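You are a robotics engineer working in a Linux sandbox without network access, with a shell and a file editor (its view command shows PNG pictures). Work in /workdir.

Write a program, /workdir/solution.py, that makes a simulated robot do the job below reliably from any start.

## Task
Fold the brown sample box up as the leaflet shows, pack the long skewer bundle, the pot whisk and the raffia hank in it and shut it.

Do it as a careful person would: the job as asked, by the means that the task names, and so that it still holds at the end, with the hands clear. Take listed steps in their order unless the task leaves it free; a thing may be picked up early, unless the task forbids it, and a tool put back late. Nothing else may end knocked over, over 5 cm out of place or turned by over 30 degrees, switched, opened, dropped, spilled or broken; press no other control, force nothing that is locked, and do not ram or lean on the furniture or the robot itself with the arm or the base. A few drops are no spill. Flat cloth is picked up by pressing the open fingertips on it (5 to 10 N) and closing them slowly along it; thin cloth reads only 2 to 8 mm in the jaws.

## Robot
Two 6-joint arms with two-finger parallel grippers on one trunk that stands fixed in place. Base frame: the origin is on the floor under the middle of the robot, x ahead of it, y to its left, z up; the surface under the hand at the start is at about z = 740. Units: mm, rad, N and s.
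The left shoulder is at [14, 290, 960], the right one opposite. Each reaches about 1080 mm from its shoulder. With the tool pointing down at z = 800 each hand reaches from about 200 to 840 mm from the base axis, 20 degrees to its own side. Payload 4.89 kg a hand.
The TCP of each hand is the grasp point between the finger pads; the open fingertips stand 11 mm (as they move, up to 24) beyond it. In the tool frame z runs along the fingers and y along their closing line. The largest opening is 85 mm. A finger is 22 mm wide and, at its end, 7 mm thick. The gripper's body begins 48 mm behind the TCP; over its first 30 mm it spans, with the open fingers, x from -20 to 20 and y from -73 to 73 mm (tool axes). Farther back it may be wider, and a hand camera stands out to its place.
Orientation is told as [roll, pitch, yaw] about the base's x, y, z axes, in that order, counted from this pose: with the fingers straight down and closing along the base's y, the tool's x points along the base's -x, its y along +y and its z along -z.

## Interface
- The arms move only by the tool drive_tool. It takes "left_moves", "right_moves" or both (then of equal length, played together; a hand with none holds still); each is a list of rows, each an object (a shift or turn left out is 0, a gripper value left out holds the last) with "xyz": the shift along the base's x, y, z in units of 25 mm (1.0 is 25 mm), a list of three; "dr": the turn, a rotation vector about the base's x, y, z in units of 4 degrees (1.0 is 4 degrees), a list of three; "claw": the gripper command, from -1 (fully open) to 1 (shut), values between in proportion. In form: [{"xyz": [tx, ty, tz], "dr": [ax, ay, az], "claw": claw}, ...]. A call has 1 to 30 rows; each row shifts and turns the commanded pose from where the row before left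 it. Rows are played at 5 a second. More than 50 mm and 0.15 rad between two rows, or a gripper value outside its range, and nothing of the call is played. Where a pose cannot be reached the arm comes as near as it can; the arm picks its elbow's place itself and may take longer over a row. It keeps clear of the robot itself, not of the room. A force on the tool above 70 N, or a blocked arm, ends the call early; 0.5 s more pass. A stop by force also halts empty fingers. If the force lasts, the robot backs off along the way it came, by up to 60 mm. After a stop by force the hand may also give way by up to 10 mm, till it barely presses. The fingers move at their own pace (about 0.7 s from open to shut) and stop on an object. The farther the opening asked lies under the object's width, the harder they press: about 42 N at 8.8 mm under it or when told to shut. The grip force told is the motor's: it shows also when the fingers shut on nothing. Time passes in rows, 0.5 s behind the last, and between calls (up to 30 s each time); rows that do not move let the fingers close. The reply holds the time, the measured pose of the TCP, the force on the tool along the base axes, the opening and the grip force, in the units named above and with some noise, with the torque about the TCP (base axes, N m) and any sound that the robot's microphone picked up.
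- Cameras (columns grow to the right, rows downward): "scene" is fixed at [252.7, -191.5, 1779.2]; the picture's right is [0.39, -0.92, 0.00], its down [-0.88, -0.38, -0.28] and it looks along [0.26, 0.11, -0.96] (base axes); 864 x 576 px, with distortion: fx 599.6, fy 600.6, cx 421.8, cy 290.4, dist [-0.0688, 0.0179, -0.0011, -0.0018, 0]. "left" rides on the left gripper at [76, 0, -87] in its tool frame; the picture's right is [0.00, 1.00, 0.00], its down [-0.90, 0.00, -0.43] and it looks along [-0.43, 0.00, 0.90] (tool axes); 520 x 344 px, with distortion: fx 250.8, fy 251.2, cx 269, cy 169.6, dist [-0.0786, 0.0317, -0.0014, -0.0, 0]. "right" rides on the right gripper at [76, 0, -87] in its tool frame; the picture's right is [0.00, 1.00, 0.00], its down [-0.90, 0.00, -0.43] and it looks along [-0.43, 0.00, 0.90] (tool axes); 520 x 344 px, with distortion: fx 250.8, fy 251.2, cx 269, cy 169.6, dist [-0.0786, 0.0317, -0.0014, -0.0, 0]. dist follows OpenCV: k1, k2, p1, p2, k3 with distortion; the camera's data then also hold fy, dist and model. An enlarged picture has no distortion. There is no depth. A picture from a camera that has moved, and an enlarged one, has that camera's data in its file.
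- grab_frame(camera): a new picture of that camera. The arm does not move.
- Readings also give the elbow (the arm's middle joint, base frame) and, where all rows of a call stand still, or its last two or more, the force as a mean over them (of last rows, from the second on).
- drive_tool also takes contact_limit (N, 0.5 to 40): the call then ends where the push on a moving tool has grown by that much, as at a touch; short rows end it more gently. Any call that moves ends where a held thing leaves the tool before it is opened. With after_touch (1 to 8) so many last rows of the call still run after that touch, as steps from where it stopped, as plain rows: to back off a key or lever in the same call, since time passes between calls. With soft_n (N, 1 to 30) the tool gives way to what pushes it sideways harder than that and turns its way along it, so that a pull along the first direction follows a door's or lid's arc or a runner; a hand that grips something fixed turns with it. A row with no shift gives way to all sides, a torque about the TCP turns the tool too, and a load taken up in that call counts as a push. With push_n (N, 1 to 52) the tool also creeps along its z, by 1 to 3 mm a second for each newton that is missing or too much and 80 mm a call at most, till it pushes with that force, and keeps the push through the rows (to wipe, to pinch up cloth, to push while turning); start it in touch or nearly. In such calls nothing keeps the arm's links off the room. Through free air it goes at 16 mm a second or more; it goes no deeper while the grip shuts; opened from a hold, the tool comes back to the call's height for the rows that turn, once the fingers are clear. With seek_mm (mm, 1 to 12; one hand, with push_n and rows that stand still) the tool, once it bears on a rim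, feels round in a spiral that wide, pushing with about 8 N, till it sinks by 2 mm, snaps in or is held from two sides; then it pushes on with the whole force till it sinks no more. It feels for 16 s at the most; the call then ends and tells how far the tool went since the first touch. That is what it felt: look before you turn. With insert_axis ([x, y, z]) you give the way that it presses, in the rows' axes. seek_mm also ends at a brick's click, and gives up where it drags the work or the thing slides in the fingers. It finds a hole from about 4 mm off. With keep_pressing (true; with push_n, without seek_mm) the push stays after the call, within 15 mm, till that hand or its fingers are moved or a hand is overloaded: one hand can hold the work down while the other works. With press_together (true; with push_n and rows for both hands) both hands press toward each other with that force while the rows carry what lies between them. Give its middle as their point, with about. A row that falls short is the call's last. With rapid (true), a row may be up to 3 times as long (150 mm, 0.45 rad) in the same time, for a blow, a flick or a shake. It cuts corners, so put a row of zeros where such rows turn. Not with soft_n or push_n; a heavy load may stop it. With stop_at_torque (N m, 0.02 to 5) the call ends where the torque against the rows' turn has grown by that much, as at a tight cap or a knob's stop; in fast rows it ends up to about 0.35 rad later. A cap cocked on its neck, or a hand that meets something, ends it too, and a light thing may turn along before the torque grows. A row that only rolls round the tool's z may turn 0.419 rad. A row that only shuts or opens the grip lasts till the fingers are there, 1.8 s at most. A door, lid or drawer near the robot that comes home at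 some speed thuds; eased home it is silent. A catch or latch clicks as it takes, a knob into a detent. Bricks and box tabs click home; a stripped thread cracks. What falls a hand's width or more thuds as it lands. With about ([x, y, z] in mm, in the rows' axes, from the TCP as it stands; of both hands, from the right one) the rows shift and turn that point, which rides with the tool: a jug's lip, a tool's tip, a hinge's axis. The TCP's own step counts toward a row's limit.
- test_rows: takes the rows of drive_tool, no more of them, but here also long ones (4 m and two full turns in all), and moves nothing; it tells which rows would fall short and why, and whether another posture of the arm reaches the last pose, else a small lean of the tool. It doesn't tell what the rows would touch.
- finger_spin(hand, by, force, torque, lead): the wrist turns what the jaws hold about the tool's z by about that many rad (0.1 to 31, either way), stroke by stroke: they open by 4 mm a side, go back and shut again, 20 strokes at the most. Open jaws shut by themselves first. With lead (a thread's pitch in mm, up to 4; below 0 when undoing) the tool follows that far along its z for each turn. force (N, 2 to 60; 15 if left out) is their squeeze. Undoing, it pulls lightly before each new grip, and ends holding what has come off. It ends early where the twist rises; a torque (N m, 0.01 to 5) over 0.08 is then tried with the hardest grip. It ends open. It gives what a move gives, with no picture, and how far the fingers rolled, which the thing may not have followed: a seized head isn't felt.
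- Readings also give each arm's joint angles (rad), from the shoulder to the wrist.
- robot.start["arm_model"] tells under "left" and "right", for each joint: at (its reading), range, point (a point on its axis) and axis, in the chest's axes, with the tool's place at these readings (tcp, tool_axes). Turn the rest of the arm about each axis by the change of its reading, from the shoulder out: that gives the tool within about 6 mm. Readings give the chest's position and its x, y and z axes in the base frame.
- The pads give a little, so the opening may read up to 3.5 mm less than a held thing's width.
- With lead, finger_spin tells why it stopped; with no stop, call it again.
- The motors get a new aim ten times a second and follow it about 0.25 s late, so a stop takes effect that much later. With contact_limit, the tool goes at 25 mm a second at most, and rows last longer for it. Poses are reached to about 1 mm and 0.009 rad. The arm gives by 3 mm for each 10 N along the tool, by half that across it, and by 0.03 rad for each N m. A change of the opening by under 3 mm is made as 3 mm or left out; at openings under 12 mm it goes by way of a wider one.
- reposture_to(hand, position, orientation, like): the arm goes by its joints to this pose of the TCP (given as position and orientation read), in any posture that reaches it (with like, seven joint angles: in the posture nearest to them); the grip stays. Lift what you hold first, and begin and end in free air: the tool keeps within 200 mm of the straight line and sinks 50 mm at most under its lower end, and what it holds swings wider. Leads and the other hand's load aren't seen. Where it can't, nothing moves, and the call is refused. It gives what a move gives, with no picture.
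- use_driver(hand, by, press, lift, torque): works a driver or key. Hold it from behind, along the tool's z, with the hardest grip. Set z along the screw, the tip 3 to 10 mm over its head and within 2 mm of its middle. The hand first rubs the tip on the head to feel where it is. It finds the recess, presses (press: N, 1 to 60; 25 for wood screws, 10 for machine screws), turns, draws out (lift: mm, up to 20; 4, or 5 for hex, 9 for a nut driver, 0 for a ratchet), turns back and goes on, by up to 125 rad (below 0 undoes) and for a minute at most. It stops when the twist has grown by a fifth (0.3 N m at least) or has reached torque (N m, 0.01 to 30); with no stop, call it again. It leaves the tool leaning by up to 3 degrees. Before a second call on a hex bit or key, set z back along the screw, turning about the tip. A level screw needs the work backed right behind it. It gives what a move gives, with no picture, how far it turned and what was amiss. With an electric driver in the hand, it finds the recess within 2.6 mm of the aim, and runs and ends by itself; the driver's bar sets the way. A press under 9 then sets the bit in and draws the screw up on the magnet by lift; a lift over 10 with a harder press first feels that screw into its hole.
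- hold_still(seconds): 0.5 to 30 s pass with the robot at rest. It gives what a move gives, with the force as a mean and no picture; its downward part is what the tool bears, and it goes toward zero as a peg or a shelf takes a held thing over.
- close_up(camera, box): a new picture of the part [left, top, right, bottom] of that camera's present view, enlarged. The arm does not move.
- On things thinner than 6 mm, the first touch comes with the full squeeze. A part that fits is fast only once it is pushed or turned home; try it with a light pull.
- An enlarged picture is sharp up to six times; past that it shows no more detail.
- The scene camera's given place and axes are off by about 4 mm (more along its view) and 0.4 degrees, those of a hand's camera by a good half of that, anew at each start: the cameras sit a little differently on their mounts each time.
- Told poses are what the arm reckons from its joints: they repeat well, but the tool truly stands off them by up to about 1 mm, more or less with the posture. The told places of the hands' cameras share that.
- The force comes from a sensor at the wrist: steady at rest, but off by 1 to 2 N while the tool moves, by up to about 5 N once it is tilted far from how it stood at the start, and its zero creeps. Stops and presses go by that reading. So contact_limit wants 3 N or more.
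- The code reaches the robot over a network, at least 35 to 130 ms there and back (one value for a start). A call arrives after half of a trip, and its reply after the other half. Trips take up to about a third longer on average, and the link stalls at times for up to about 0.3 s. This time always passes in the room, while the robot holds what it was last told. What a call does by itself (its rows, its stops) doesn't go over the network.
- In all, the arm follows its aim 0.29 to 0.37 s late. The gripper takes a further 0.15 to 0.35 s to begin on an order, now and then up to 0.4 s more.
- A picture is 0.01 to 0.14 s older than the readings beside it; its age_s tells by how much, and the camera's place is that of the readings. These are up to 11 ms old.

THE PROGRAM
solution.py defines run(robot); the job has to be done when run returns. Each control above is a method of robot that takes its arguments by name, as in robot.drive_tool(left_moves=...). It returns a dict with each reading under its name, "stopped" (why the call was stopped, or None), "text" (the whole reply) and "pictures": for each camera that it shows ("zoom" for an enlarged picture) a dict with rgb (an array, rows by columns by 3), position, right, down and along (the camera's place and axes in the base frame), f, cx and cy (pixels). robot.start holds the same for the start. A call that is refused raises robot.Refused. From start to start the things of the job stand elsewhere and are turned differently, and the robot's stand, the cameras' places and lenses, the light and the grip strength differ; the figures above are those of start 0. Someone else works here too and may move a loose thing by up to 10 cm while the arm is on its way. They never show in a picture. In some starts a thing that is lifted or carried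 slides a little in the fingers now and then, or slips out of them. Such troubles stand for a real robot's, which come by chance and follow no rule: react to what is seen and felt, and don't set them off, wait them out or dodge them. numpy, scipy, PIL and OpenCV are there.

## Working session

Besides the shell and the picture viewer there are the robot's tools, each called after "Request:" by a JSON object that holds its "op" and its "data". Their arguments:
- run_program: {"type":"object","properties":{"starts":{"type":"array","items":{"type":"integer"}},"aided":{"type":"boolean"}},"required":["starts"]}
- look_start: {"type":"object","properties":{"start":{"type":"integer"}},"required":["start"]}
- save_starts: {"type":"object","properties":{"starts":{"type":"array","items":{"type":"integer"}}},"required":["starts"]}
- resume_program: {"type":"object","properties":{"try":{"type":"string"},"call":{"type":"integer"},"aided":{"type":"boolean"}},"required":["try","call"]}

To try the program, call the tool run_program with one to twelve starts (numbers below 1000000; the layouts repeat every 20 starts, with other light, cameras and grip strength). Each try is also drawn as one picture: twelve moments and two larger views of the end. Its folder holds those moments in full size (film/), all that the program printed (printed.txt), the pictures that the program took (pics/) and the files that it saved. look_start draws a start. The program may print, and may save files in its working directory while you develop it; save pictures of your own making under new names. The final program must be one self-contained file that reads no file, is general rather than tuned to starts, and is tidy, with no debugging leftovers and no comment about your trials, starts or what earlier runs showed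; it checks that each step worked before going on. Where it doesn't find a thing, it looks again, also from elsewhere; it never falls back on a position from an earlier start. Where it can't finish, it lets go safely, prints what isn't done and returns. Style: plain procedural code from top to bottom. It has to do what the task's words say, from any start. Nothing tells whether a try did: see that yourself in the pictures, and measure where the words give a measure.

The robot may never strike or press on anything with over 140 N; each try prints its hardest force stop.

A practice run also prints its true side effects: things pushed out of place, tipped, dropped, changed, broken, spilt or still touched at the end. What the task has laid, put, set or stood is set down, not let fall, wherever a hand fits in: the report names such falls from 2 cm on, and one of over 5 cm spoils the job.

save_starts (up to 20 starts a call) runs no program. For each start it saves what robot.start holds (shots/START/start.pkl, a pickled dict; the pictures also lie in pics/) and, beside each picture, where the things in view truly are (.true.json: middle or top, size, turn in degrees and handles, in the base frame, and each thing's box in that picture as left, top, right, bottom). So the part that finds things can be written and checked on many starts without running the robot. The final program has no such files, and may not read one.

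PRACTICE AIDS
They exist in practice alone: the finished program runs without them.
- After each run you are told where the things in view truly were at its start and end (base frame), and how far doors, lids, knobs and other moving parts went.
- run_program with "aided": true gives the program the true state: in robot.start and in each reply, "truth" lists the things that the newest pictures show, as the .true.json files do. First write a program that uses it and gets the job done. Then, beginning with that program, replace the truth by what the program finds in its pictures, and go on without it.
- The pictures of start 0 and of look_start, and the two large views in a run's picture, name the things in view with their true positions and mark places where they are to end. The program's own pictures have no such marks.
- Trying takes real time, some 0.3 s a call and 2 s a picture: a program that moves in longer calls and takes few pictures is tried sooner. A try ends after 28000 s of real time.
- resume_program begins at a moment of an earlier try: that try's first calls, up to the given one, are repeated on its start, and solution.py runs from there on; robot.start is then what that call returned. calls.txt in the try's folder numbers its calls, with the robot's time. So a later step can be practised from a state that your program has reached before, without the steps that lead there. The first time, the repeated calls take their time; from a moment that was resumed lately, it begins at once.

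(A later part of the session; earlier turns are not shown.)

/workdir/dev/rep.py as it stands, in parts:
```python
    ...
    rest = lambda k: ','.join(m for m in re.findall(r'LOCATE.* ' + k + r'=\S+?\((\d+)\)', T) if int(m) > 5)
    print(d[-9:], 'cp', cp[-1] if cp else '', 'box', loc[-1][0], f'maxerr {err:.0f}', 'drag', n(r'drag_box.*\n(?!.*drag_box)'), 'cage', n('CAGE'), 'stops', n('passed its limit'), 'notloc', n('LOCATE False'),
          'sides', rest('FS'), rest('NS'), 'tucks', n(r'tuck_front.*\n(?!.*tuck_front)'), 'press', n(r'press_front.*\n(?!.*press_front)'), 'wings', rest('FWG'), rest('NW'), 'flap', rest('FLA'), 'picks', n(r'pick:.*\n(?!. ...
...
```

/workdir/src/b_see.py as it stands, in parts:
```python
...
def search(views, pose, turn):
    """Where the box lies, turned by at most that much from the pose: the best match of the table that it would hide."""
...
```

Request:
{"op": "save_starts", "data": {"starts": [3000,3001,3002,3003,3004,3005,3006,3007,3008,3009,3010,3011,3012,3013,3014,3015,3016,3017,3018,3019]}}

```text
shots/3000: start.pkl, pics/000_scene.true.json, pics/000_right.true.json, pics/000_left.true.json
shots/3001: start.pkl, pics/000_scene.true.json, pics/000_right.true.json, pics/000_left.true.json
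shots/3002: start.pkl, pics/000_scene.true.json, pics/000_right.true.json, pics/000_left.true.json
shots/3003: start.pkl, pics/000_scene.true.json, pics/000_right.true.json, pics/000_left.true.json
shots/3004: start.pkl, pics/000_scene.true.json, pics/000_right.true.json, pics/000_left.true.json
shots/3005: start.pkl, pics/000_scene.true.json, pics/000_right.true.json, pics/000_left.true.json
shots/3006: start.pkl, pics/000_scene.true.json, pics/000_right.true.json, pics/000_left.true.json
shots/3007: start.pkl, pics/000_scene.true.json, pics/000_right.true.json, pics/000_left.true.json
shots/3008: start.pkl, pics/000_scene.true.json, pics/000_right.true.json, pics/000_left.true.json
shots/3009: start.pkl, pics/000_scene.true.json, pics/000_right.true.json, pics/000_left.true.json
shots/3010: start.pkl, pics/000_scene.true.json, pics/000_right.true.json, pics/000_left.true.json
shots/3011: start.pkl, pics/000_scene.true.json, pics/000_right.true.json, pics/000_left.true.json
shots/3012: start.pkl, pics/000_scene.true.json, pics/000_right.true.json, pics/000_left.true.json
shots/3013: start.pkl, pics/000_scene.true.json, pics/000_right.true.json, pics/000_left.true.json
shots/3014: start.pkl, pics/000_scene.true.json, pics/000_right.true.json, pics/000_left.true.json
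shots/3015: start.pkl, pics/000_scene.true.json, pics/000_right.true.json, pics/000_left.true.json
shots/3016: start.pkl, pics/000_scene.true.json, pics/000_right.true.json, pics/000_left.true.json
shots/3017: start.pkl, pics/000_scene.true.json, pics/000_right.true.json, pics/000_left.true.json
shots/3018: start.pkl, pics/000_scene.true.json, pics/000_right.true.json, pics/000_left.true.json
shots/3019: start.pkl, pics/000_scene.true.json, pics/000_right.true.json, pics/000_left.true.json
```

Request:
{"op": "save_starts", "data": {"starts": [4000,4001,4002,4003,4004,4005,4006,4007,4008,4009,4010,4011,4012,4013,4014,4015,4016,4017,4018,4019]}}

```text
shots/4000: start.pkl, pics/000_scene.true.json, pics/000_right.true.json, pics/000_left.true.json
shots/4001: start.pkl, pics/000_scene.true.json, pics/000_right.true.json, pics/000_left.true.json
shots/4002: start.pkl, pics/000_scene.true.json, pics/000_right.true.json, pics/000_left.true.json
shots/4003: start.pkl, pics/000_scene.true.json, pics/000_right.true.json, pics/000_left.true.json
shots/4004: start.pkl, pics/000_scene.true.json, pics/000_right.true.json, pics/000_left.true.json
shots/4005: start.pkl, pics/000_scene.true.json, pics/000_right.true.json, pics/000_left.true.json
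shots/4006: start.pkl, pics/000_scene.true.json, pics/000_right.true.json, pics/000_left.true.json
shots/4007: start.pkl, pics/000_scene.true.json, pics/000_right.true.json, pics/000_left.true.json
shots/4008: start.pkl, pics/000_scene.true.json, pics/000_right.true.json, pics/000_left.true.json
shots/4009: start.pkl, pics/000_scene.true.json, pics/000_right.true.json, pics/000_left.true.json
shots/4010: start.pkl, pics/000_scene.true.json, pics/000_right.true.json, pics/000_left.true.json
shots/4011: start.pkl, pics/000_scene.true.json, pics/000_right.true.json, pics/000_left.true.json
shots/4012: start.pkl, pics/000_scene.true.json, pics/000_right.true.json, pics/000_left.true.json
shots/4013: start.pkl, pics/000_scene.true.json, pics/000_right.true.json, pics/000_left.true.json
shots/4014: start.pkl, pics/000_scene.true.json, pics/000_right.true.json, pics/000_left.true.json
shots/4015: start.pkl, pics/000_scene.true.json, pics/000_right.true.json, pics/000_left.true.json
shots/4016: start.pkl, pics/000_scene.true.json, pics/000_right.true.json, pics/000_left.true.json
shots/4017: start.pkl, pics/000_scene.true.json, pics/000_right.true.json, pics/000_left.true.json
shots/4018: start.pkl, pics/000_scene.true.json, pics/000_right.true.json, pics/000_left.true.json
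shots/4019: start.pkl, pics/000_scene.true.json, pics/000_right.true.json, pics/000_left.true.json
```

Request:
{"op": "save_starts", "data": {"starts": [5000,5001,5002,5003,5004,5005,5006,5007,5008,5009,5010,5011,5012,5013,5014,5015,5016,5017,5018,5019]}}

```text
shots/5000: start.pkl, pics/000_scene.true.json, pics/000_right.true.json, pics/000_left.true.json
shots/5001: start.pkl, pics/000_scene.true.json, pics/000_right.true.json, pics/000_left.true.json
shots/5002: start.pkl, pics/000_scene.true.json, pics/000_right.true.json, pics/000_left.true.json
shots/5003: start.pkl, pics/000_scene.true.json, pics/000_right.true.json, pics/000_left.true.json
shots/5004: start.pkl, pics/000_scene.true.json, pics/000_right.true.json, pics/000_left.true.json
shots/5005: start.pkl, pics/000_scene.true.json, pics/000_right.true.json, pics/000_left.true.json
shots/5006: start.pkl, pics/000_scene.true.json, pics/000_right.true.json, pics/000_left.true.json
shots/5007: start.pkl, pics/000_scene.true.json, pics/000_right.true.json, pics/000_left.true.json
shots/5008: start.pkl, pics/000_scene.true.json, pics/000_right.true.json, pics/000_left.true.json
shots/5009: start.pkl, pics/000_scene.true.json, pics/000_right.true.json, pics/000_left.true.json
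shots/5010: start.pkl, pics/000_scene.true.json, pics/000_right.true.json, pics/000_left.true.json
shots/5011: start.pkl, pics/000_scene.true.json, pics/000_right.true.json, pics/000_left.true.json
shots/5012: start.pkl, pics/000_scene.true.json, pics/000_right.true.json, pics/000_left.true.json
shots/5013: start.pkl, pics/000_scene.true.json, pics/000_right.true.json, pics/000_left.true.json
shots/5014: start.pkl, pics/000_scene.true.json, pics/000_right.true.json, pics/000_left.true.json
shots/5015: start.pkl, pics/000_scene.true.json, pics/000_right.true.json, pics/000_left.true.json
shots/5016: start.pkl, pics/000_scene.true.json, pics/000_right.true.json, pics/000_left.true.json
shots/5017: start.pkl, pics/000_scene.true.json, pics/000_right.true.json, pics/000_left.true.json
shots/5018: start.pkl, pics/000_scene.true.json, pics/000_right.true.json, pics/000_left.true.json
shots/5019: start.pkl, pics/000_scene.true.json, pics/000_right.true.json, pics/000_left.true.json
```

```bash
cd /workdir; cat > dev/t_cams.py <<'E'
import glob, numpy as np, cv2, pickle, re
from PIL import Image
F = {}
for f in glob.glob('/workdir/shots/*/pics/000_*.png') + glob.glob('/workdir/runs/*/pics/000_*.png'):
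    if 'runs' in f and not glob.glob(f[:f.rindex('/')] + '/002_left.png'): continue
    n = re.search(r'(?:shots/|_start)(\d+)', f).group(1); F[(int(n), f.split('_')[-1][:-4])] = f
R = []
for (n, c), f in sorted(F.items()):
    a = np.array(Image.open(f).convert('RGB')).astype(np.float32); s = cv2.GaussianBlur(a, (0, 0), 2)
    b = (s[..., 2] - s[..., 0]) / (s[..., 2] + s[..., 0] + 20); ok = s.sum(2) > 0.6 * np.median(s.sum(2)); t = ok & (b > np.percentile(b[ok], 92) - 0.08)
    col = np.median(a[t], axis=0); hp = (a - s)[..., 1]; noise = 1.48 * np.median(np.abs(hp[t])) / col[1]
    g = a.mean(2); g1 = np.hypot(cv2.Sobel(g, cv2.CV_32F, 1, 0), cv2.Sobel(g, cv2.CV_32F, 0, 1)); gs = cv2.GaussianBlur(g, (0, 0), 2); g2 = np.hypot(cv2.Sobel(gs, cv2.CV_32F, 1, 0), cv2.Sobel(gs, cv2.CV_32F, 0, 1))
    R.append((n, c, f, col, noise, np.percentile(g1, 99.5) / np.percentile(g2, 99.5), t.mean()))
pickle.dump(R, open('/tmp/cams.pkl', 'wb'))
H = [r for r in R if r[1] != 'scene']; print(len(H))
keys = {'level': lambda r: r[3][1], 'b/r': lambda r: r[3][2] / r[3][0], 'g2/rb': lambda r: r[3][1] ** 2 / r[3][0] / r[3][2], 'noise': lambda r: r[4], 'sharp': lambda r: r[5]}
pick = []
for k, fn in keys.items():
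    S = sorted(H, key=fn); print(k, 'median %.3f' % fn(S[len(S) // 2]), 'low', [(r[0], r[1][0], round(float(fn(r)), 3)) for r in S[:6]], 'high', [(r[0], r[1][0], round(float(fn(r)), 3)) for r in S[-6:]])
    pick += [r for r in S[:2] + S[-2:]]
M = Image.new('RGB', (390 * 4, 258 * 5))
for k, r in enumerate(pick): M.paste(Image.open(r[2]).resize((390, 258)), (k % 4 * 390, k // 4 * 258))
M.save('/workdir/v/m.png')
E
python3 dev/t_cams.py
```

```text
378
level median 113.000 low [(204, 'r', 68.0), (134, 'r', 69.0), (136, 'r', 70.0), (197, 'r', 70.0), (1, 'r', 71.0), (16, 'r', 71.0)] high [(12, 'l', 173.0), (17, 'l', 174.0), (5002, 'l', 174.0), (1000, 'l', 184.0), (4003, 'l', 188.0), (175, 'l', 217.0)]
b/r median 1.558 low [(186, 'r', 0.938), (103, 'l', 1.149), (1017, 'l', 1.19), (29, 'l', 1.2), (1015, 'l', 1.207), (1006, 'l', 1.215)] high [(16, 'l', 1.921), (4, 'l', 1.926), (4001, 'l', 1.929), (2168, 'l', 1.966), (3011, 'r', 1.984), (5006, 'l', 2.215)]
g2/rb median 1.039 low [(186, 'r', 0.89), (153, 'r', 0.94), (103, 'l', 0.948), (3003, 'l', 0.963), (193, 'r', 0.967), (1013, 'r', 0.968)] high [(2189, 'r', 1.113), (2357, 'r', 1.117), (109, 'r', 1.118), (4001, 'l', 1.119), (2021, 'r', 1.131), (0, 'r', 1.142)]
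noise median 0.013 low [(4003, 'l', 0.005), (4015, 'l', 0.006), (2126, 'l', 0.006), (13, 'l', 0.006), (1006, 'l', 0.006), (1000, 'l', 0.007)] high [(2063, 'r', 0.029), (18, 'r', 0.03), (123, 'r', 0.031), (104, 'r', 0.032), (1014, 'r', 0.032), (197, 'r', 0.036)]
sharp median 2.204 low [(154, 'r', 1.596), (3014, 'r', 1.635), (5008, 'r', 1.648), (5004, 'r', 1.675), (102, 'l', 1.679), (4010, 'l', 1.685)] high [(123, 'l', 2.724), (109, 'r', 2.73), (5017, 'l', 2.754), (5018, 'r', 2.774), (11, 'l', 2.831), (2, 'l', 2.899)]
```

View /workdir/v/m.png

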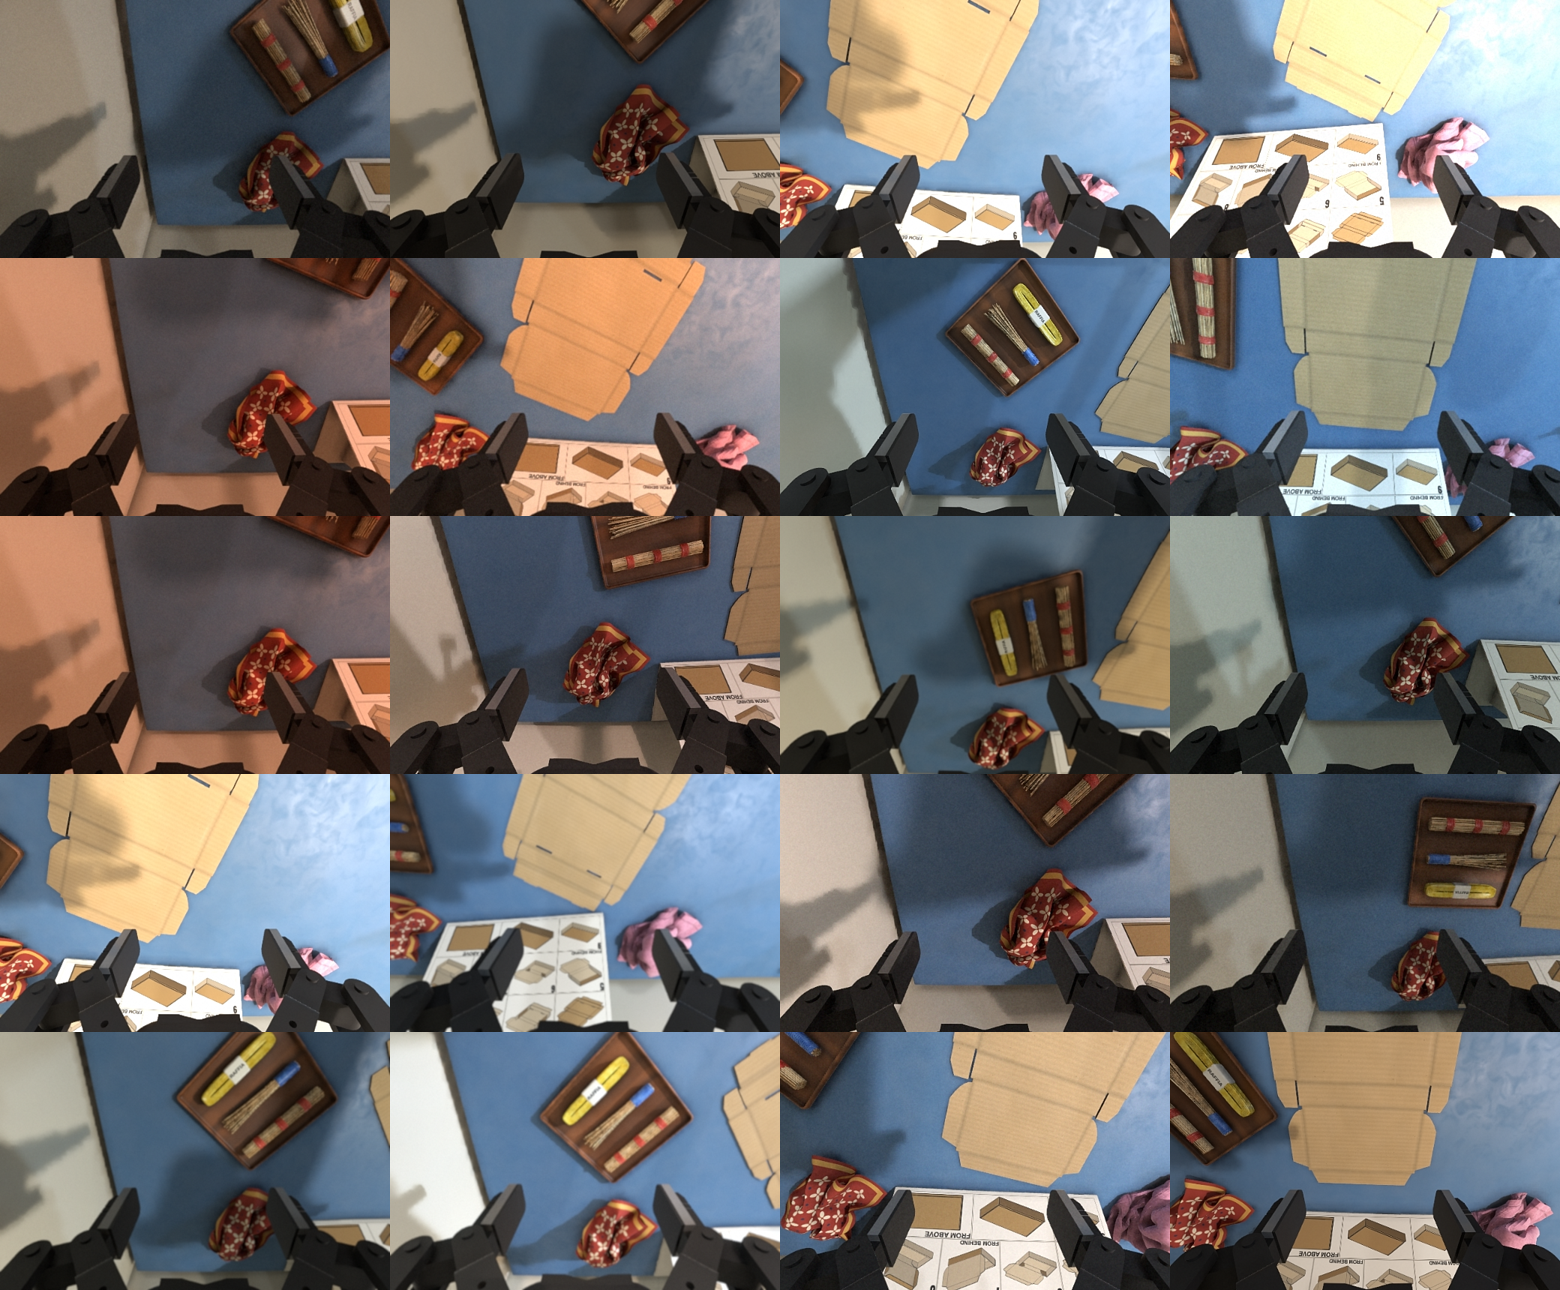

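```bash
cd /workdir; sed -i "s/loc\[-1\]\[0\]/(loc[-1][0] if loc else '')/" dev/rep.py; python3 dev/rep.py 064 | cut -c1-260; grep -n "checkpoint" runs/064_start167/log.txt | tr '\n' ' '
```

```text
_start163 cp ('12', '358') box 519.8,152.4,-2.6 maxerr 17 drag 1 cage 2 stops 0 notloc 0 sides 90 91 tucks 1 press 1 wings 96 95 flap 23,23,75 picks 3 lid 92 miss 0
_start167 cp ('12', '449') box 517.2,142.3,-4.4 maxerr 17 drag 1 cage 2 stops 0 notloc 0 sides 90 92 tucks 5 press 1 wings 97 95 flap 22,22,80 picks 3 lid 54,54,94 miss 0
_start175 cp ('8', '236') box 489.2,152.4,0.0 maxerr 15 drag 0 cage 2 stops 1 notloc 0 sides 90 92 tucks 1 press 1 wings 94 94 flap 22 picks 0 lid  miss 0
      SHOVE after step 8 [ 40. -60.   0.] ... 
_start179 cp ('12', '387') box 499.5,158.7,-3.3 maxerr 16 drag 3 cage 3 stops 0 notloc 0 sides 89 91 tucks 1 press 1 wings 97 93 flap 22,21,76 picks 3 lid 92 miss 0
      SHOVE after step 7 [-70.  60.   0.] ... 
_start181 cp ('12', '365') box 533.0,139.2,-3.4 maxerr 13 drag 2 cage 2 stops 0 notloc 0 sides 90 92 tucks 1 press 1 wings 94 96 flap 23,23,72 picks 3 lid 93 miss 0
      SHOVE after step 8 [ 40. -60.   0.] ... 
_start182 cp ('12', '356') box 513.4,161.9,-2.7 maxerr 15 drag 1 cage 2 stops 0 notloc 0 sides 90 88 tucks 1 press 1 wings 96 95 flap 21,22,72 picks 3 lid 93 miss 0
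_start186 cp  box  maxerr 0 drag 0 cage 0 stops 0 notloc 0 sides   tucks 0 press 0 wings   flap  picks 0 lid  miss 0
      TROUBLE the flat box cannot be found ... 
      TROUBLE the flat box cannot be found ... 
      TROUBLE the flat box cannot be found ... 
_start187 cp ('12', '374') box 502.4,162.6,-3.4 maxerr 17 drag 3 cage 2 stops 0 notloc 0 sides 90 91 tucks 1 press 1 wings 96 97 flap 21,17,75 picks 3 lid 92 miss 0
      SHOVE after step 7 [-70.  60.   0.] ... 
_start191 cp ('12', '368') box 469.8,156.1,-3.0 maxerr 14 drag 3 cage 2 stops 0 notloc 0 sides 90 88 tucks 1 press 1 wings 99 95 flap 21,21,76 picks 3 lid 93 miss 0
      SHOVE after step 6 [-70.  60.   0.] ... 
_start193 cp ('12', '369') box 515.5,147.6,-4.3 maxerr 14 drag 3 cage 2 stops 0 notloc 0 sides 90 91 tucks 1 press 1 wings 94 93 flap 22,22,72 picks 3 lid 93 miss 0
      SHOVE after step 6 [ 0. 85.  0.] ... 
_start194 cp ('12', '368') box 459.3,159.6,-3.9 maxerr 17 drag 3 cage 2 stops 0 notloc 0 sides 90 91 tucks 1 press 1 wings 95 96 flap 22,20,75 picks 3 lid 92 miss 0
      SHOVE after step 7 [-70.  60.   0.] ... 
_start197 cp ('12', '359') box 520.6,153.9,-2.6 maxerr 13 drag 1 cage 2 stops 0 notloc 0 sides 90 91 tucks 1 press 1 wings 93 97 flap 23,23,75 picks 3 lid 93 miss 0
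42:== checkpoint 0 call 48 t=130.2 60:== checkpoint 1 call 65 t=178.4 78:== checkpoint 2 call 82 t=226.7 101:== checkpoint 3 call 104 t=283.1 204:== checkpoint 4 call 206 t=535.8 226:== checkpoint 5 call 227 t=591.3 257:== checkpoint 6 call 257 t=667.1 283:== checkpoint 7 call 282 t=732.1 303:== checkpoint 8 call 301 t=782.5 322:== checkpoint 9 call 319 t=837.2 332:== checkpoint 10 call 328 t=863.8 398:== checkpoint 11 call 391 t=981.6 457:== checkpoint 12 call 449 t=1109.3 
```

```bash
cd /workdir; sed -n '118,204p' runs/064_start167/log.txt | cut -c1-170; echo; sed -n '399,457p' runs/064_start167/log.txt | cut -c1-170
```

```text
[121] roll_front:777 R(1.6,-24.7,32.0) F(0,-1,9) w30.4 |d -0.4,-0.4,0.0 
[122] roll_front:778 R(0.7,-79.7,97.5) F(-0,0,-0) w30.0 |d -0.4,-0.4,0.0 FW=52 WT=56
[123] look:434 R(0.1,15.6,282.6) F(0,0,0) w85.2 |d -0.4,-0.4,0.0 
  [124] LOCATE True 0.97 at 521.7,155.9,-3.0 err -0.3,0.1,-0.1 FW=51(52) WT=57(56) IW=1(1)
[125] tuck_front:791 R(-60.6,-125.6,74.2) F(-2,-1,-2) w42.0 |d 0.3,-0.1,0.1 
[126] tuck_front:792 R(-60.8,-121.1,49.3) F(-2,-1,-1) w42.0 |d 0.3,-0.1,0.1 
[127] tuck_front:793 R(-61.4,-51.4,35.6) F(1,-1,2) w42.4 |d 0.3,-0.1,0.1 FW=89 WT=87 IW=5
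[128] tuck_front:793 R(-61.0,-58.5,16.7) F(-1,-5,14) w24.4/6N |d 0.3,-0.1,0.1 FFE=92 FW=91 WT=99 IW=46
[129] tuck_front:799 R(-61.2,-57.2,10.1) F(-1,3,6) w28.3 |d 0.3,-0.1,0.1 IW=47
[130] tuck_front:799 R(-61.3,-59.8,9.4) F(-0,-0,4) w28.1/7N |d 0.3,-0.1,0.1 IW=54
[131] tuck_front:799 R(-61.3,-67.1,10.5) F(-2,-9,7) w15.6/24N |d 0.3,-0.1,0.1 WT=68 IW=107
[132] tuck_front:799 R(-61.6,-67.9,10.7) F(-1,-3,6) w13.7/40N |d 0.3,0.1,-0.1 NFE=90 FFE=90 IW=111
[133] tuck_front:799 R(-61.3,-66.7,11.1) F(-0,3,2) w10.8/29N |d 0.5,0.1,-0.0 
[134] tuck_front:799 R(-61.1,-66.0,10.0) F(2,6,-0) w9.2/40N |d 0.5,-0.1,0.1 WT=66 IW=114
[135] tuck_front:802 R(-61.1,-66.1,9.9) F(-5,-3,36) w9.2/40N |d 0.5,-0.1,0.1 
[136] tuck_front:803 R(-60.6,-65.6,11.2) F(1,2,1) w29.2 |d 0.5,-0.1,0.1 FW=87 IW=92
[137] tuck_front:804 R(-61.8,-67.3,59.6) F(-0,0,0) w29.2 |d 0.5,-0.1,0.1 FW=53 WT=58 IW=65
[138] look:434 R(-1.3,14.7,283.4) F(0,-0,0) w84.8 |d 0.5,-0.1,0.1 
  [139] LOCATE True 0.96 at 521.9,155.5,-3.1 err -0.3,-0.3,-0.1 FW=54(53) WT=57(58) IW=65(65)
[140] tuck_front:791 R(-61.9,-125.9,75.7) F(-1,-1,-2) w42.0 |d 0.3,0.3,0.1 
[141] tuck_front:792 R(-61.7,-120.8,50.7) F(-1,-1,-1) w42.0 |d 0.5,0.3,0.1 
[142] tuck_front:793 R(-61.6,-54.0,39.9) F(-2,-10,10) w43.2/5N |d 0.5,0.3,0.1 NFE=105 FFE=105 FW=92
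[143] tuck_front:793 R(-60.3,-58.6,17.9) F(-0,1,2) w32.4/27N |d 0.7,1.5,0.0 NFE=89 FFE=89 FW=87 WT=82 IW=74 // stopped in row 9 (right hand): the held thing left the tool
[144] tuck_front:793 R(-60.2,-56.7,16.5) F(-2,1,15) w32.4/27N |d 0.7,1.5,0.0 WT=84 IW=69
[145] tuck_front:803 R(-60.4,-57.4,21.9) F(-0,-2,5) w55.9/10N |d 0.7,1.5,0.0 FW=78 WT=63 IW=65
[146] tuck_front:804 R(-61.2,-57.7,49.5) F(1,0,0) w50.9 |d 0.7,1.5,0.0 FW=53 WT=58 IW=62 // stopped in row 5 (right hand): the held thing left the tool; the commanded pos
[147] tuck_front:804 R(-61.3,-57.7,79.0) F(-0,0,-0) w53.5 |d 0.5,1.5,0.0 
[148] look:434 R(-0.4,15.4,282.1) F(0,0,0) w85.2 |d 0.5,1.3,-0.1 
  [149] LOCATE True 0.98 at 522.1,156.7,-3.3 err -0.3,-0.1,-0.2 FW=54(53) WT=56(58) IW=64(62)
[150] tuck_front:791 R(-61.4,-125.0,74.7) F(-1,-1,-1) w42.0 |d 0.3,-0.7,0.3 
[151] tuck_front:792 R(-60.9,-119.7,49.7) F(-1,-0,-2) w42.0 |d 0.3,-0.7,0.3 
[152] tuck_front:793 R(-60.2,-51.4,34.3) F(-0,-4,-0) w42.4 |d 0.3,-0.7,0.3 FW=87
[153] tuck_front:793 R(-60.2,-58.6,13.1) F(0,-5,6) w24.8/4N |d 0.3,-0.7,0.3 FW=90 WT=70 IW=81
[154] tuck_front:799 R(-60.4,-57.8,8.4) F(0,-1,3) w28.1 |d 0.3,-0.7,0.3 WT=72 IW=80
[155] tuck_front:799 R(-60.8,-60.5,8.3) F(-1,-4,1) w26.8/4N |d 0.1,-0.1,0.2 NFE=93 FFE=93 WT=65 IW=92
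[156] tuck_front:799 R(-60.7,-67.9,9.8) F(-4,-12,7) w13.7/39N |d 0.1,0.1,0.2 NFE=90 FFE=90 WT=68 IW=112
[157] tuck_front:799 R(-60.7,-67.7,9.9) F(-2,-4,6) w13.7/38N |d 0.1,0.1,0.2 
[158] tuck_front:799 R(-60.8,-65.7,12.3) F(-3,0,4) w9.6/40N |d 0.1,0.1,0.2 tilt2 WT=66 IW=114
[159] tuck_front:799 R(-60.6,-66.0,8.6) F(0,3,-3) w9.2/39N |d 0.1,0.1,0.2 
[160] tuck_front:802 R(-60.5,-66.1,8.4) F(-9,-6,34) w9.2/39N |d 0.3,0.1,0.2 
[161] tuck_front:803 R(-60.9,-66.0,9.9) F(1,2,2) w29.2 |d 0.3,-0.5,0.2 FW=88 WT=69 IW=92
[162] tuck_front:804 R(-60.0,-66.4,60.0) F(0,0,-0) w28.8 |d 0.3,-0.7,0.3 NFE=88 FFE=88 FW=53 WT=57 IW=67
[163] look:434 R(0.4,16.2,283.4) F(0,-0,-0) w85.2 |d 0.3,-0.7,0.3 
  [164] LOCATE True 0.96 at 522.4,157.0,-3.4 err -0.0,1.0,-0.4 FW=53(53) WT=57(57) IW=65(67)
[165] tuck_front:791 R(-59.9,-125.2,75.9) F(-2,-1,-1) w41.5 |d -0.2,-1.0,0.3 
[166] tuck_front:792 R(-60.2,-120.0,50.4) F(-1,-1,-1) w41.5 |d -0.2,-1.0,0.3 
[167] tuck_front:793 R(-59.1,-50.6,35.6) F(0,-4,0) w42.4 |d -0.2,-1.0,0.3 NFE=92 FFE=94 FW=89
[168] tuck_front:793 R(-58.4,-59.2,15.4) F(-1,-8,8) w24.0/5N |d -0.2,-1.0,0.3 FW=91 WT=68 IW=81
[169] tuck_front:799 R(-58.7,-58.0,9.1) F(1,-0,3) w28.3 |d -0.2,-1.0,0.3 FW=88 WT=70
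[170] tuck_front:799 R(-58.6,-60.7,7.9) F(2,-4,0) w27.1 |d -0.2,-0.8,0.2 NFE=94 FW=91 WT=72 IW=84
[171] tuck_front:799 R(-59.3,-68.2,10.9) F(-1,-15,9) w13.9/43N |d -0.4,-0.2,0.2 tilt1 NFE=90 FFE=90 WT=69 IW=111
[172] tuck_front:799 R(-59.3,-68.0,12.2) F(-2,-7,8) w13.9/43N |d -0.4,-0.2,0.2 tilt2 
[173] tuck_front:799 R(-59.3,-66.1,12.7) F(-1,-0,4) w9.6/43N |d -0.4,-0.2,0.2 tilt2 WT=66 IW=113
[174] tuck_front:799 R(-59.3,-66.2,8.9) F(1,4,-4) w9.2/43N |d -0.4,-0.2,0.2 WT=65 IW=115
[175] tuck_front:802 R(-59.4,-66.1,7.4) F(-7,-6,32) w9.2/43N |d -0.4,-0.2,0.2 
[176] tuck_front:803 R(-59.3,-65.9,8.6) F(-1,2,2) w29.2 |d -0.4,-0.2,0.2 FW=88 WT=70 IW=92
[177] tuck_front:804 R(-59.5,-66.7,60.8) F(0,0,0) w28.8 |d -0.4,-0.2,0.2 NFE=87 FFE=88 FW=53 WT=57 IW=66
[178] look:434 R(1.4,16.1,283.8) F(0,0,0) w85.2 |d -0.4,-0.2,0.2 
  [179] LOCATE True 0.96 at 522.2,157.5,-3.6 err 0.2,0.7,-0.4 FW=53(53) WT=57(57) IW=65(66)
[180] tuck_front:791 R(-59.1,-124.8,76.4) F(-1,-1,-1) w42.0 |d -0.2,-0.7,0.4 
[181] tuck_front:791 R(-60.9,-125.2,74.7) F(-1,-1,-1) w42.0 |d -0.2,-0.9,0.4 
[182] tuck_front:792 R(-61.3,-120.2,49.9) F(-2,-1,-1) w42.0 |d -0.2,-0.9,0.4 
[183] tuck_front:793 R(-60.6,-51.1,34.6) F(-0,-4,0) w42.4 |d -0.2,-1.1,0.4 NFE=90 FFE=90 FW=89
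[184] tuck_front:793 R(-60.1,-59.8,14.3) F(-2,-2,0) w24.4 |d -0.2,-0.9,0.4 WT=70 IW=81 // stopped in row 9 (right hand): the held thing left the tool; the commanded pose 
[185] tuck_front:793 R(-60.3,-59.0,13.6) F(1,-7,8) w24.8/5N |d -0.2,-0.9,0.4 FW=91
[186] tuck_front:799 R(-61.0,-57.4,7.6) F(0,-3,4) w28.3 |d -0.2,-0.9,0.4 
[187] tuck_front:799 R(-61.9,-59.7,6.7) F(-0,-6,1) w28.3/4N |d -0.6,-0.3,-0.3 NFE=94 FFE=94 IW=87
[188] tuck_front:799 R(-62.0,-67.3,9.8) F(-5,-17,11) w14.4/42N |d -0.6,0.1,-0.3 tilt2 NFE=90 FFE=90 IW=111
[189] tuck_front:799 R(-62.0,-67.3,9.9) F(-3,-8,8) w14.4/42N |d -0.6,0.1,-0.3 tilt2 
[190] tuck_front:799 R(-62.2,-65.2,11.4) F(-3,-3,6) w9.6/42N |d -0.6,0.1,-0.3 tilt2 WT=68
[191] tuck_front:799 R(-61.7,-65.8,6.8) F(-1,3,-4) w9.2/40N |d -0.6,-0.3,-0.3 IW=114
[192] tuck_front:802 R(-61.6,-66.0,6.0) F(-9,-7,32) w9.2/40N |d -0.6,-0.3,-0.3 
[193] tuck_front:803 R(-61.4,-65.1,0.3) F(-5,-1,16) w30.0 |d -0.6,-0.3,-0.3 WT=73 IW=105
[194] tuck_front:804 R(-61.3,-66.1,58.8) F(-0,0,0) w28.8 |d -0.6,-0.3,-0.3 
[195] look:434 R(-0.3,17.2,281.9) F(0,0,0) w85.2 |d -0.6,-0.5,-0.2 
  [196] LOCATE True 0.94 at 521.5,159.1,-3.9 err -0.1,2.1,-0.1 FW=86(90) WT=5(74) IW=1(104)
[197] look:434 R(-0.5,16.8,281.7) F(0,0,0) w85.2 |d 0.1,-2.1,0.1 
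  [198] LOCATE True 0.96 at 521.4,156.8,-4.0 err -0.2,-0.2,-0.1 
[199] press_front:810 R(-19.1,-62.5,48.9) F(-0,0,1) w0.0/36N |d 0.2,0.2,0.1 WT=75 IW=104
[200] press_front:811 R(-18.9,-61.5,40.3) F(-4,-3,30) w0.0/34N |d 0.4,0.2,0.1 WT=90 IW=89 // heard: click, click
[201] press_front:812 R(-19.1,-62.9,58.1) F(-0,0,-0) w0.0/35N |d 0.4,0.2,0.1 
[202] look:434 R(0.1,16.8,281.0) F(-0,-0,-0) w85.2 |d 0.4,0.2,0.1 
  [203] LOCATE True 0.93 at 521.7,159.2,-3.9 err -0.1,2.2,-0.1 FW=86(89) WT=5(90) IW=1(89)
[204] look:434 R(0.1,16.9,281.2) F(0,0,0) w85.2 |d 0.1,-2.2,0.1 
  [205] LOCATE True 0.96 at 521.5,156.4,-3.9 err -0.3,-0.6,-0.1 
[206] let_go:653 L(-2.5,51.6,21.2) F(-1,-0,-1) w0.0/35N |d -1.9,-0.4,0.1 
== checkpoint 4 call 206 t=535.8

[392] hover:617 L(-9.4,320.0,280.0) F(0,0,-0) w85.2 R(-0.7,-68.8,56.7) F(-1,-0,-0) w0.0/35N |d -0.1,0.0,0.2 
  [393] LOCATE True 1.00 at 515.6,144.3,-4.2 err -2.4,-2.9,-0.1 
[394] swing_lid:1138 R(-0.4,-68.9,41.8) F(-0,-0,-0) w0.0/35N |d -0.1,0.0,0.2 
[395] keep_pressing:632 R(-0.1,-68.7,40.3) F(-3,-1,21) w0.0/34N |d -0.1,0.2,0.3 
[396] push_back_wall_up:1122 L(0.1,252.5,94.2) F(-0,-1,0) w0.0/35N |d -0.1,0.4,0.3 
[397] push_back_wall_up:1123 L(-1.0,75.8,96.3) F(0,1,0) w0.0/34N |d -0.1,0.5,0.2 BW=89 LID=5
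[398] swing:1135 L(-0.6,63.2,95.2) F(1,3,2) w0.0/34N |d -0.1,0.1,0.2 BW=91 LID=14
[399] swing:1135 L(-0.3,47.9,90.1) F(1,3,0) w0.0/34N |d -0.1,-0.2,0.2 FBE=95 LID=29
[400] swing:1135 L(-0.5,34.9,80.5) F(0,3,1) w0.0/34N |d -0.1,-0.2,0.2 LID=44
[401] swing:1135 L(-0.6,28.9,74.2) F(0,2,2) w0.0/34N |d -0.1,-0.2,0.2 LID=52
[402] swing:1135 L(-0.6,20.9,70.0) F(-1,2,2) w0.0/34N |d -0.1,-0.2,0.2 FBE=96 LID=59
[403] swing_lid:1144 R(-0.1,-68.3,40.5) F(-2,-4,19) w0.0/34N |d -0.1,-0.2,0.2 FLA=87
[404] swing:1135 L(-0.2,11.8,68.7) F(-0,5,3) w0.0/34N |d -0.1,-0.2,0.2 LID=63 FLA=93
[405] swing:1135 L(-0.6,1.5,66.3) F(0,5,4) w0.0/34N |d -0.1,-0.2,0.2 LID=69 FLA=100
[406] swing:1135 L(-0.6,-0.8,59.6) F(1,3,3) w0.0/34N |d -0.1,-0.2,0.2 LID=76 FLA=104
[407] swing:1135 L(-0.6,-1.3,53.6) F(-2,3,10) w0.0/34N |d -0.1,-0.2,0.2 FBE=92 LID=82
[408] swing_lid:1147 R(-1.1,-93.9,53.0) F(-0,0,-0) w0.0/36N |d -0.1,-0.2,0.2 LID=85 FLA=94
[409] swing_lid:1149 R(-10.1,-220.4,280.1) F(-0,0,-0) w85.2 |d -0.2,-0.2,0.2 
[410] shut_lid:1160 L(-0.2,-2.6,42.3) F(-1,-0,5) w0.0/34N |d -0.2,-0.2,0.2 LID=92 FLA=88
[411] shut_lid:1162 L(-0.7,-2.4,70.3) F(-1,-0,-0) w0.0/34N |d -0.1,-0.2,0.2 NBE=89 FBE=89 BW=84 LID=76 FLA=80
[412] look:434 L(-0.3,223.0,282.9) F(-0,-1,-1) w85.2 |d -0.1,-0.2,0.2 BW=52 LID=54
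  [413] LOCATE True 1.00 at 517.6,150.6,-4.2 err -0.4,3.6,-0.1 BW=59(52) LID=47(54)
[414] hover:617 L(-10.3,319.1,280.4) F(0,0,-0) w85.2 R(-0.3,-68.8,56.6) F(-1,0,0) w0.0/33N |d 0.4,-3.6,0.1 
  [415] LOCATE True 0.91 at 517.9,143.4,-4.0 err -0.1,-3.6,0.0 
[416] swing_lid:1138 R(0.3,-68.8,41.5) F(-0,-0,-0) w0.0/33N |d 0.1,3.6,-0.0 
[417] keep_pressing:632 R(0.5,-67.9,39.2) F(-3,-3,19) w0.0/34N |d 0.1,3.6,-0.0 
[418] push_back_wall_up:1122 L(-0.2,84.8,189.7) F(-0,-0,-0) w0.0/34N |d 0.0,3.6,-0.0 
[419] push_back_wall_up:1123 L(0.1,35.6,92.1) F(-7,10,35) w0.0/34N |d 0.1,3.6,-0.1 FBE=97 BW=68 LID=68 NW=93 FWG=94
[420] swing:1135 L(0.1,20.2,70.7) F(1,0,2) w0.0/34N |d 0.1,3.6,-0.1 FBE=108 BW=83 LID=70 NW=97 FWG=97
[421] swing_lid:1144 R(0.6,-68.2,40.1) F(2,-2,19) w0.0/34N |d 0.1,3.6,-0.1 NBE=105
[422] swing:1135 L(-0.2,9.7,68.5) F(-1,2,1) w0.0/34N |d 0.1,3.6,-0.1 FBE=92 BW=85 LID=73 NW=95
[423] swing:1135 L(0.1,1.6,66.2) F(-1,3,2) w0.0/34N |d 0.1,3.6,-0.1 BW=90 FLA=91
[424] swing:1135 L(-0.3,-0.9,60.4) F(1,2,3) w0.0/34N |d 0.1,3.6,-0.1 LID=77 FLA=93
[425] swing:1135 L(-0.3,-1.2,59.9) F(-7,5,26) w0.0/34N |d 0.1,3.6,-0.1 
[426] swing_lid:1147 R(-2.1,-94.3,52.5) F(-0,0,0) w0.0/33N |d 0.4,3.6,0.2 
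[427] swing_lid:1149 R(-9.9,-220.0,279.3) F(-0,0,0) w85.2 |d 1.0,3.6,-0.0 NBE=91
[428] shut_lid:1160 L(0.4,1.0,59.1) F(-11,10,49) w0.0/34N |d 1.0,3.6,-0.0 WT=95 IW=85 BW=86 LID=82 FLA=86
[429] shut_lid:1162 L(-0.2,-3.3,71.0) F(-0,0,0) w0.0/34N |d 0.1,1.7,-0.0 NS=92 BW=84 LID=76 FLA=80
[430] look:434 L(-0.1,223.1,282.9) F(0,-0,0) w84.8 |d 0.1,1.6,-0.1 NBE=89 BW=52 LID=54
  [431] LOCATE True 1.00 at 517.5,145.5,-4.3 err -0.5,0.5,-0.2 BW=55(52) LID=52(54)
[432] hover:617 L(-10.0,319.3,280.7) F(0,-0,-1) w84.8 R(0.9,-68.2,55.7) F(-1,-0,-0) w0.0/32N |d 0.7,-0.5,0.2 
  [433] LOCATE True 1.00 at 517.2,142.6,-4.3 err -1.0,-2.4,-0.2 
[434] swing_lid:1138 R(1.0,-68.3,41.1) F(-1,-0,0) w0.0/34N |d 0.7,-0.5,0.2 
[435] keep_pressing:632 R(1.1,-67.9,40.8) F(-3,-2,21) w0.0/34N |d 0.9,-0.5,0.2 
[436] push_back_wall_up:1122 L(-0.0,86.2,189.0) F(-1,-0,-0) w0.0/35N |d 1.1,-0.5,0.2 
[437] push_back_wall_up:1123 L(0.3,33.6,91.6) F(-11,13,41) w0.0/34N |d 1.5,-0.5,0.2 BW=67 LID=68
[438] swing:1135 L(0.2,20.7,70.4) F(1,1,1) w0.0/34N |d 1.5,-0.5,0.2 NBE=99 BW=82 NW=90 FWG=92
[439] swing_lid:1144 R(1.2,-68.0,40.1) F(1,-1,21) w0.0/34N |d 1.5,-0.5,0.2 FBE=99 WT=94
[440] swing:1135 L(0.4,11.2,69.9) F(1,4,3) w0.0/34N |d 1.5,-0.5,0.2 NBE=91 BW=86 FLA=86
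[441] swing:1135 L(0.2,1.3,67.0) F(0,3,2) w0.0/34N |d 1.5,-0.5,0.2 BW=91 FLA=100
[442] swing:1135 L(0.1,-0.4,60.2) F(0,3,2) w0.0/34N |d 1.5,-0.5,0.2 LID=76 FLA=103
[443] swing:1135 L(-0.3,-0.9,53.6) F(-1,3,7) w0.0/34N |d 1.5,-0.5,0.2 BW=89 LID=84
[444] swing_lid:1147 R(-1.9,-94.1,52.1) F(-0,0,0) w0.0/32N |d 1.5,-0.5,0.2 LID=86 FLA=92
[445] swing_lid:1149 R(-10.2,-220.0,280.4) F(-0,0,0) w85.2 |d 1.3,-0.5,0.2 FBE=92
[446] shut_lid:1160 L(-0.1,-2.0,42.6) F(-1,-1,3) w0.0/34N |d 1.3,-0.5,0.2 LID=95 FLA=84
[447] shut_lid:1162 L(-0.2,-2.3,71.6) F(-0,-0,-1) w0.0/36N |d 1.3,-0.5,0.2 NBE=89 FBE=89 BW=87
[448] look:434 L(-0.1,223.3,283.3) F(1,-1,0) w85.2 |d 1.5,-0.5,0.2 
  [449] LOCATE True 1.00 at 517.2,142.3,-4.4 err -1.8,-2.7,-0.3 BW=89(87) LID=92(94)
== checkpoint 12 call 449 t=1109.3
```

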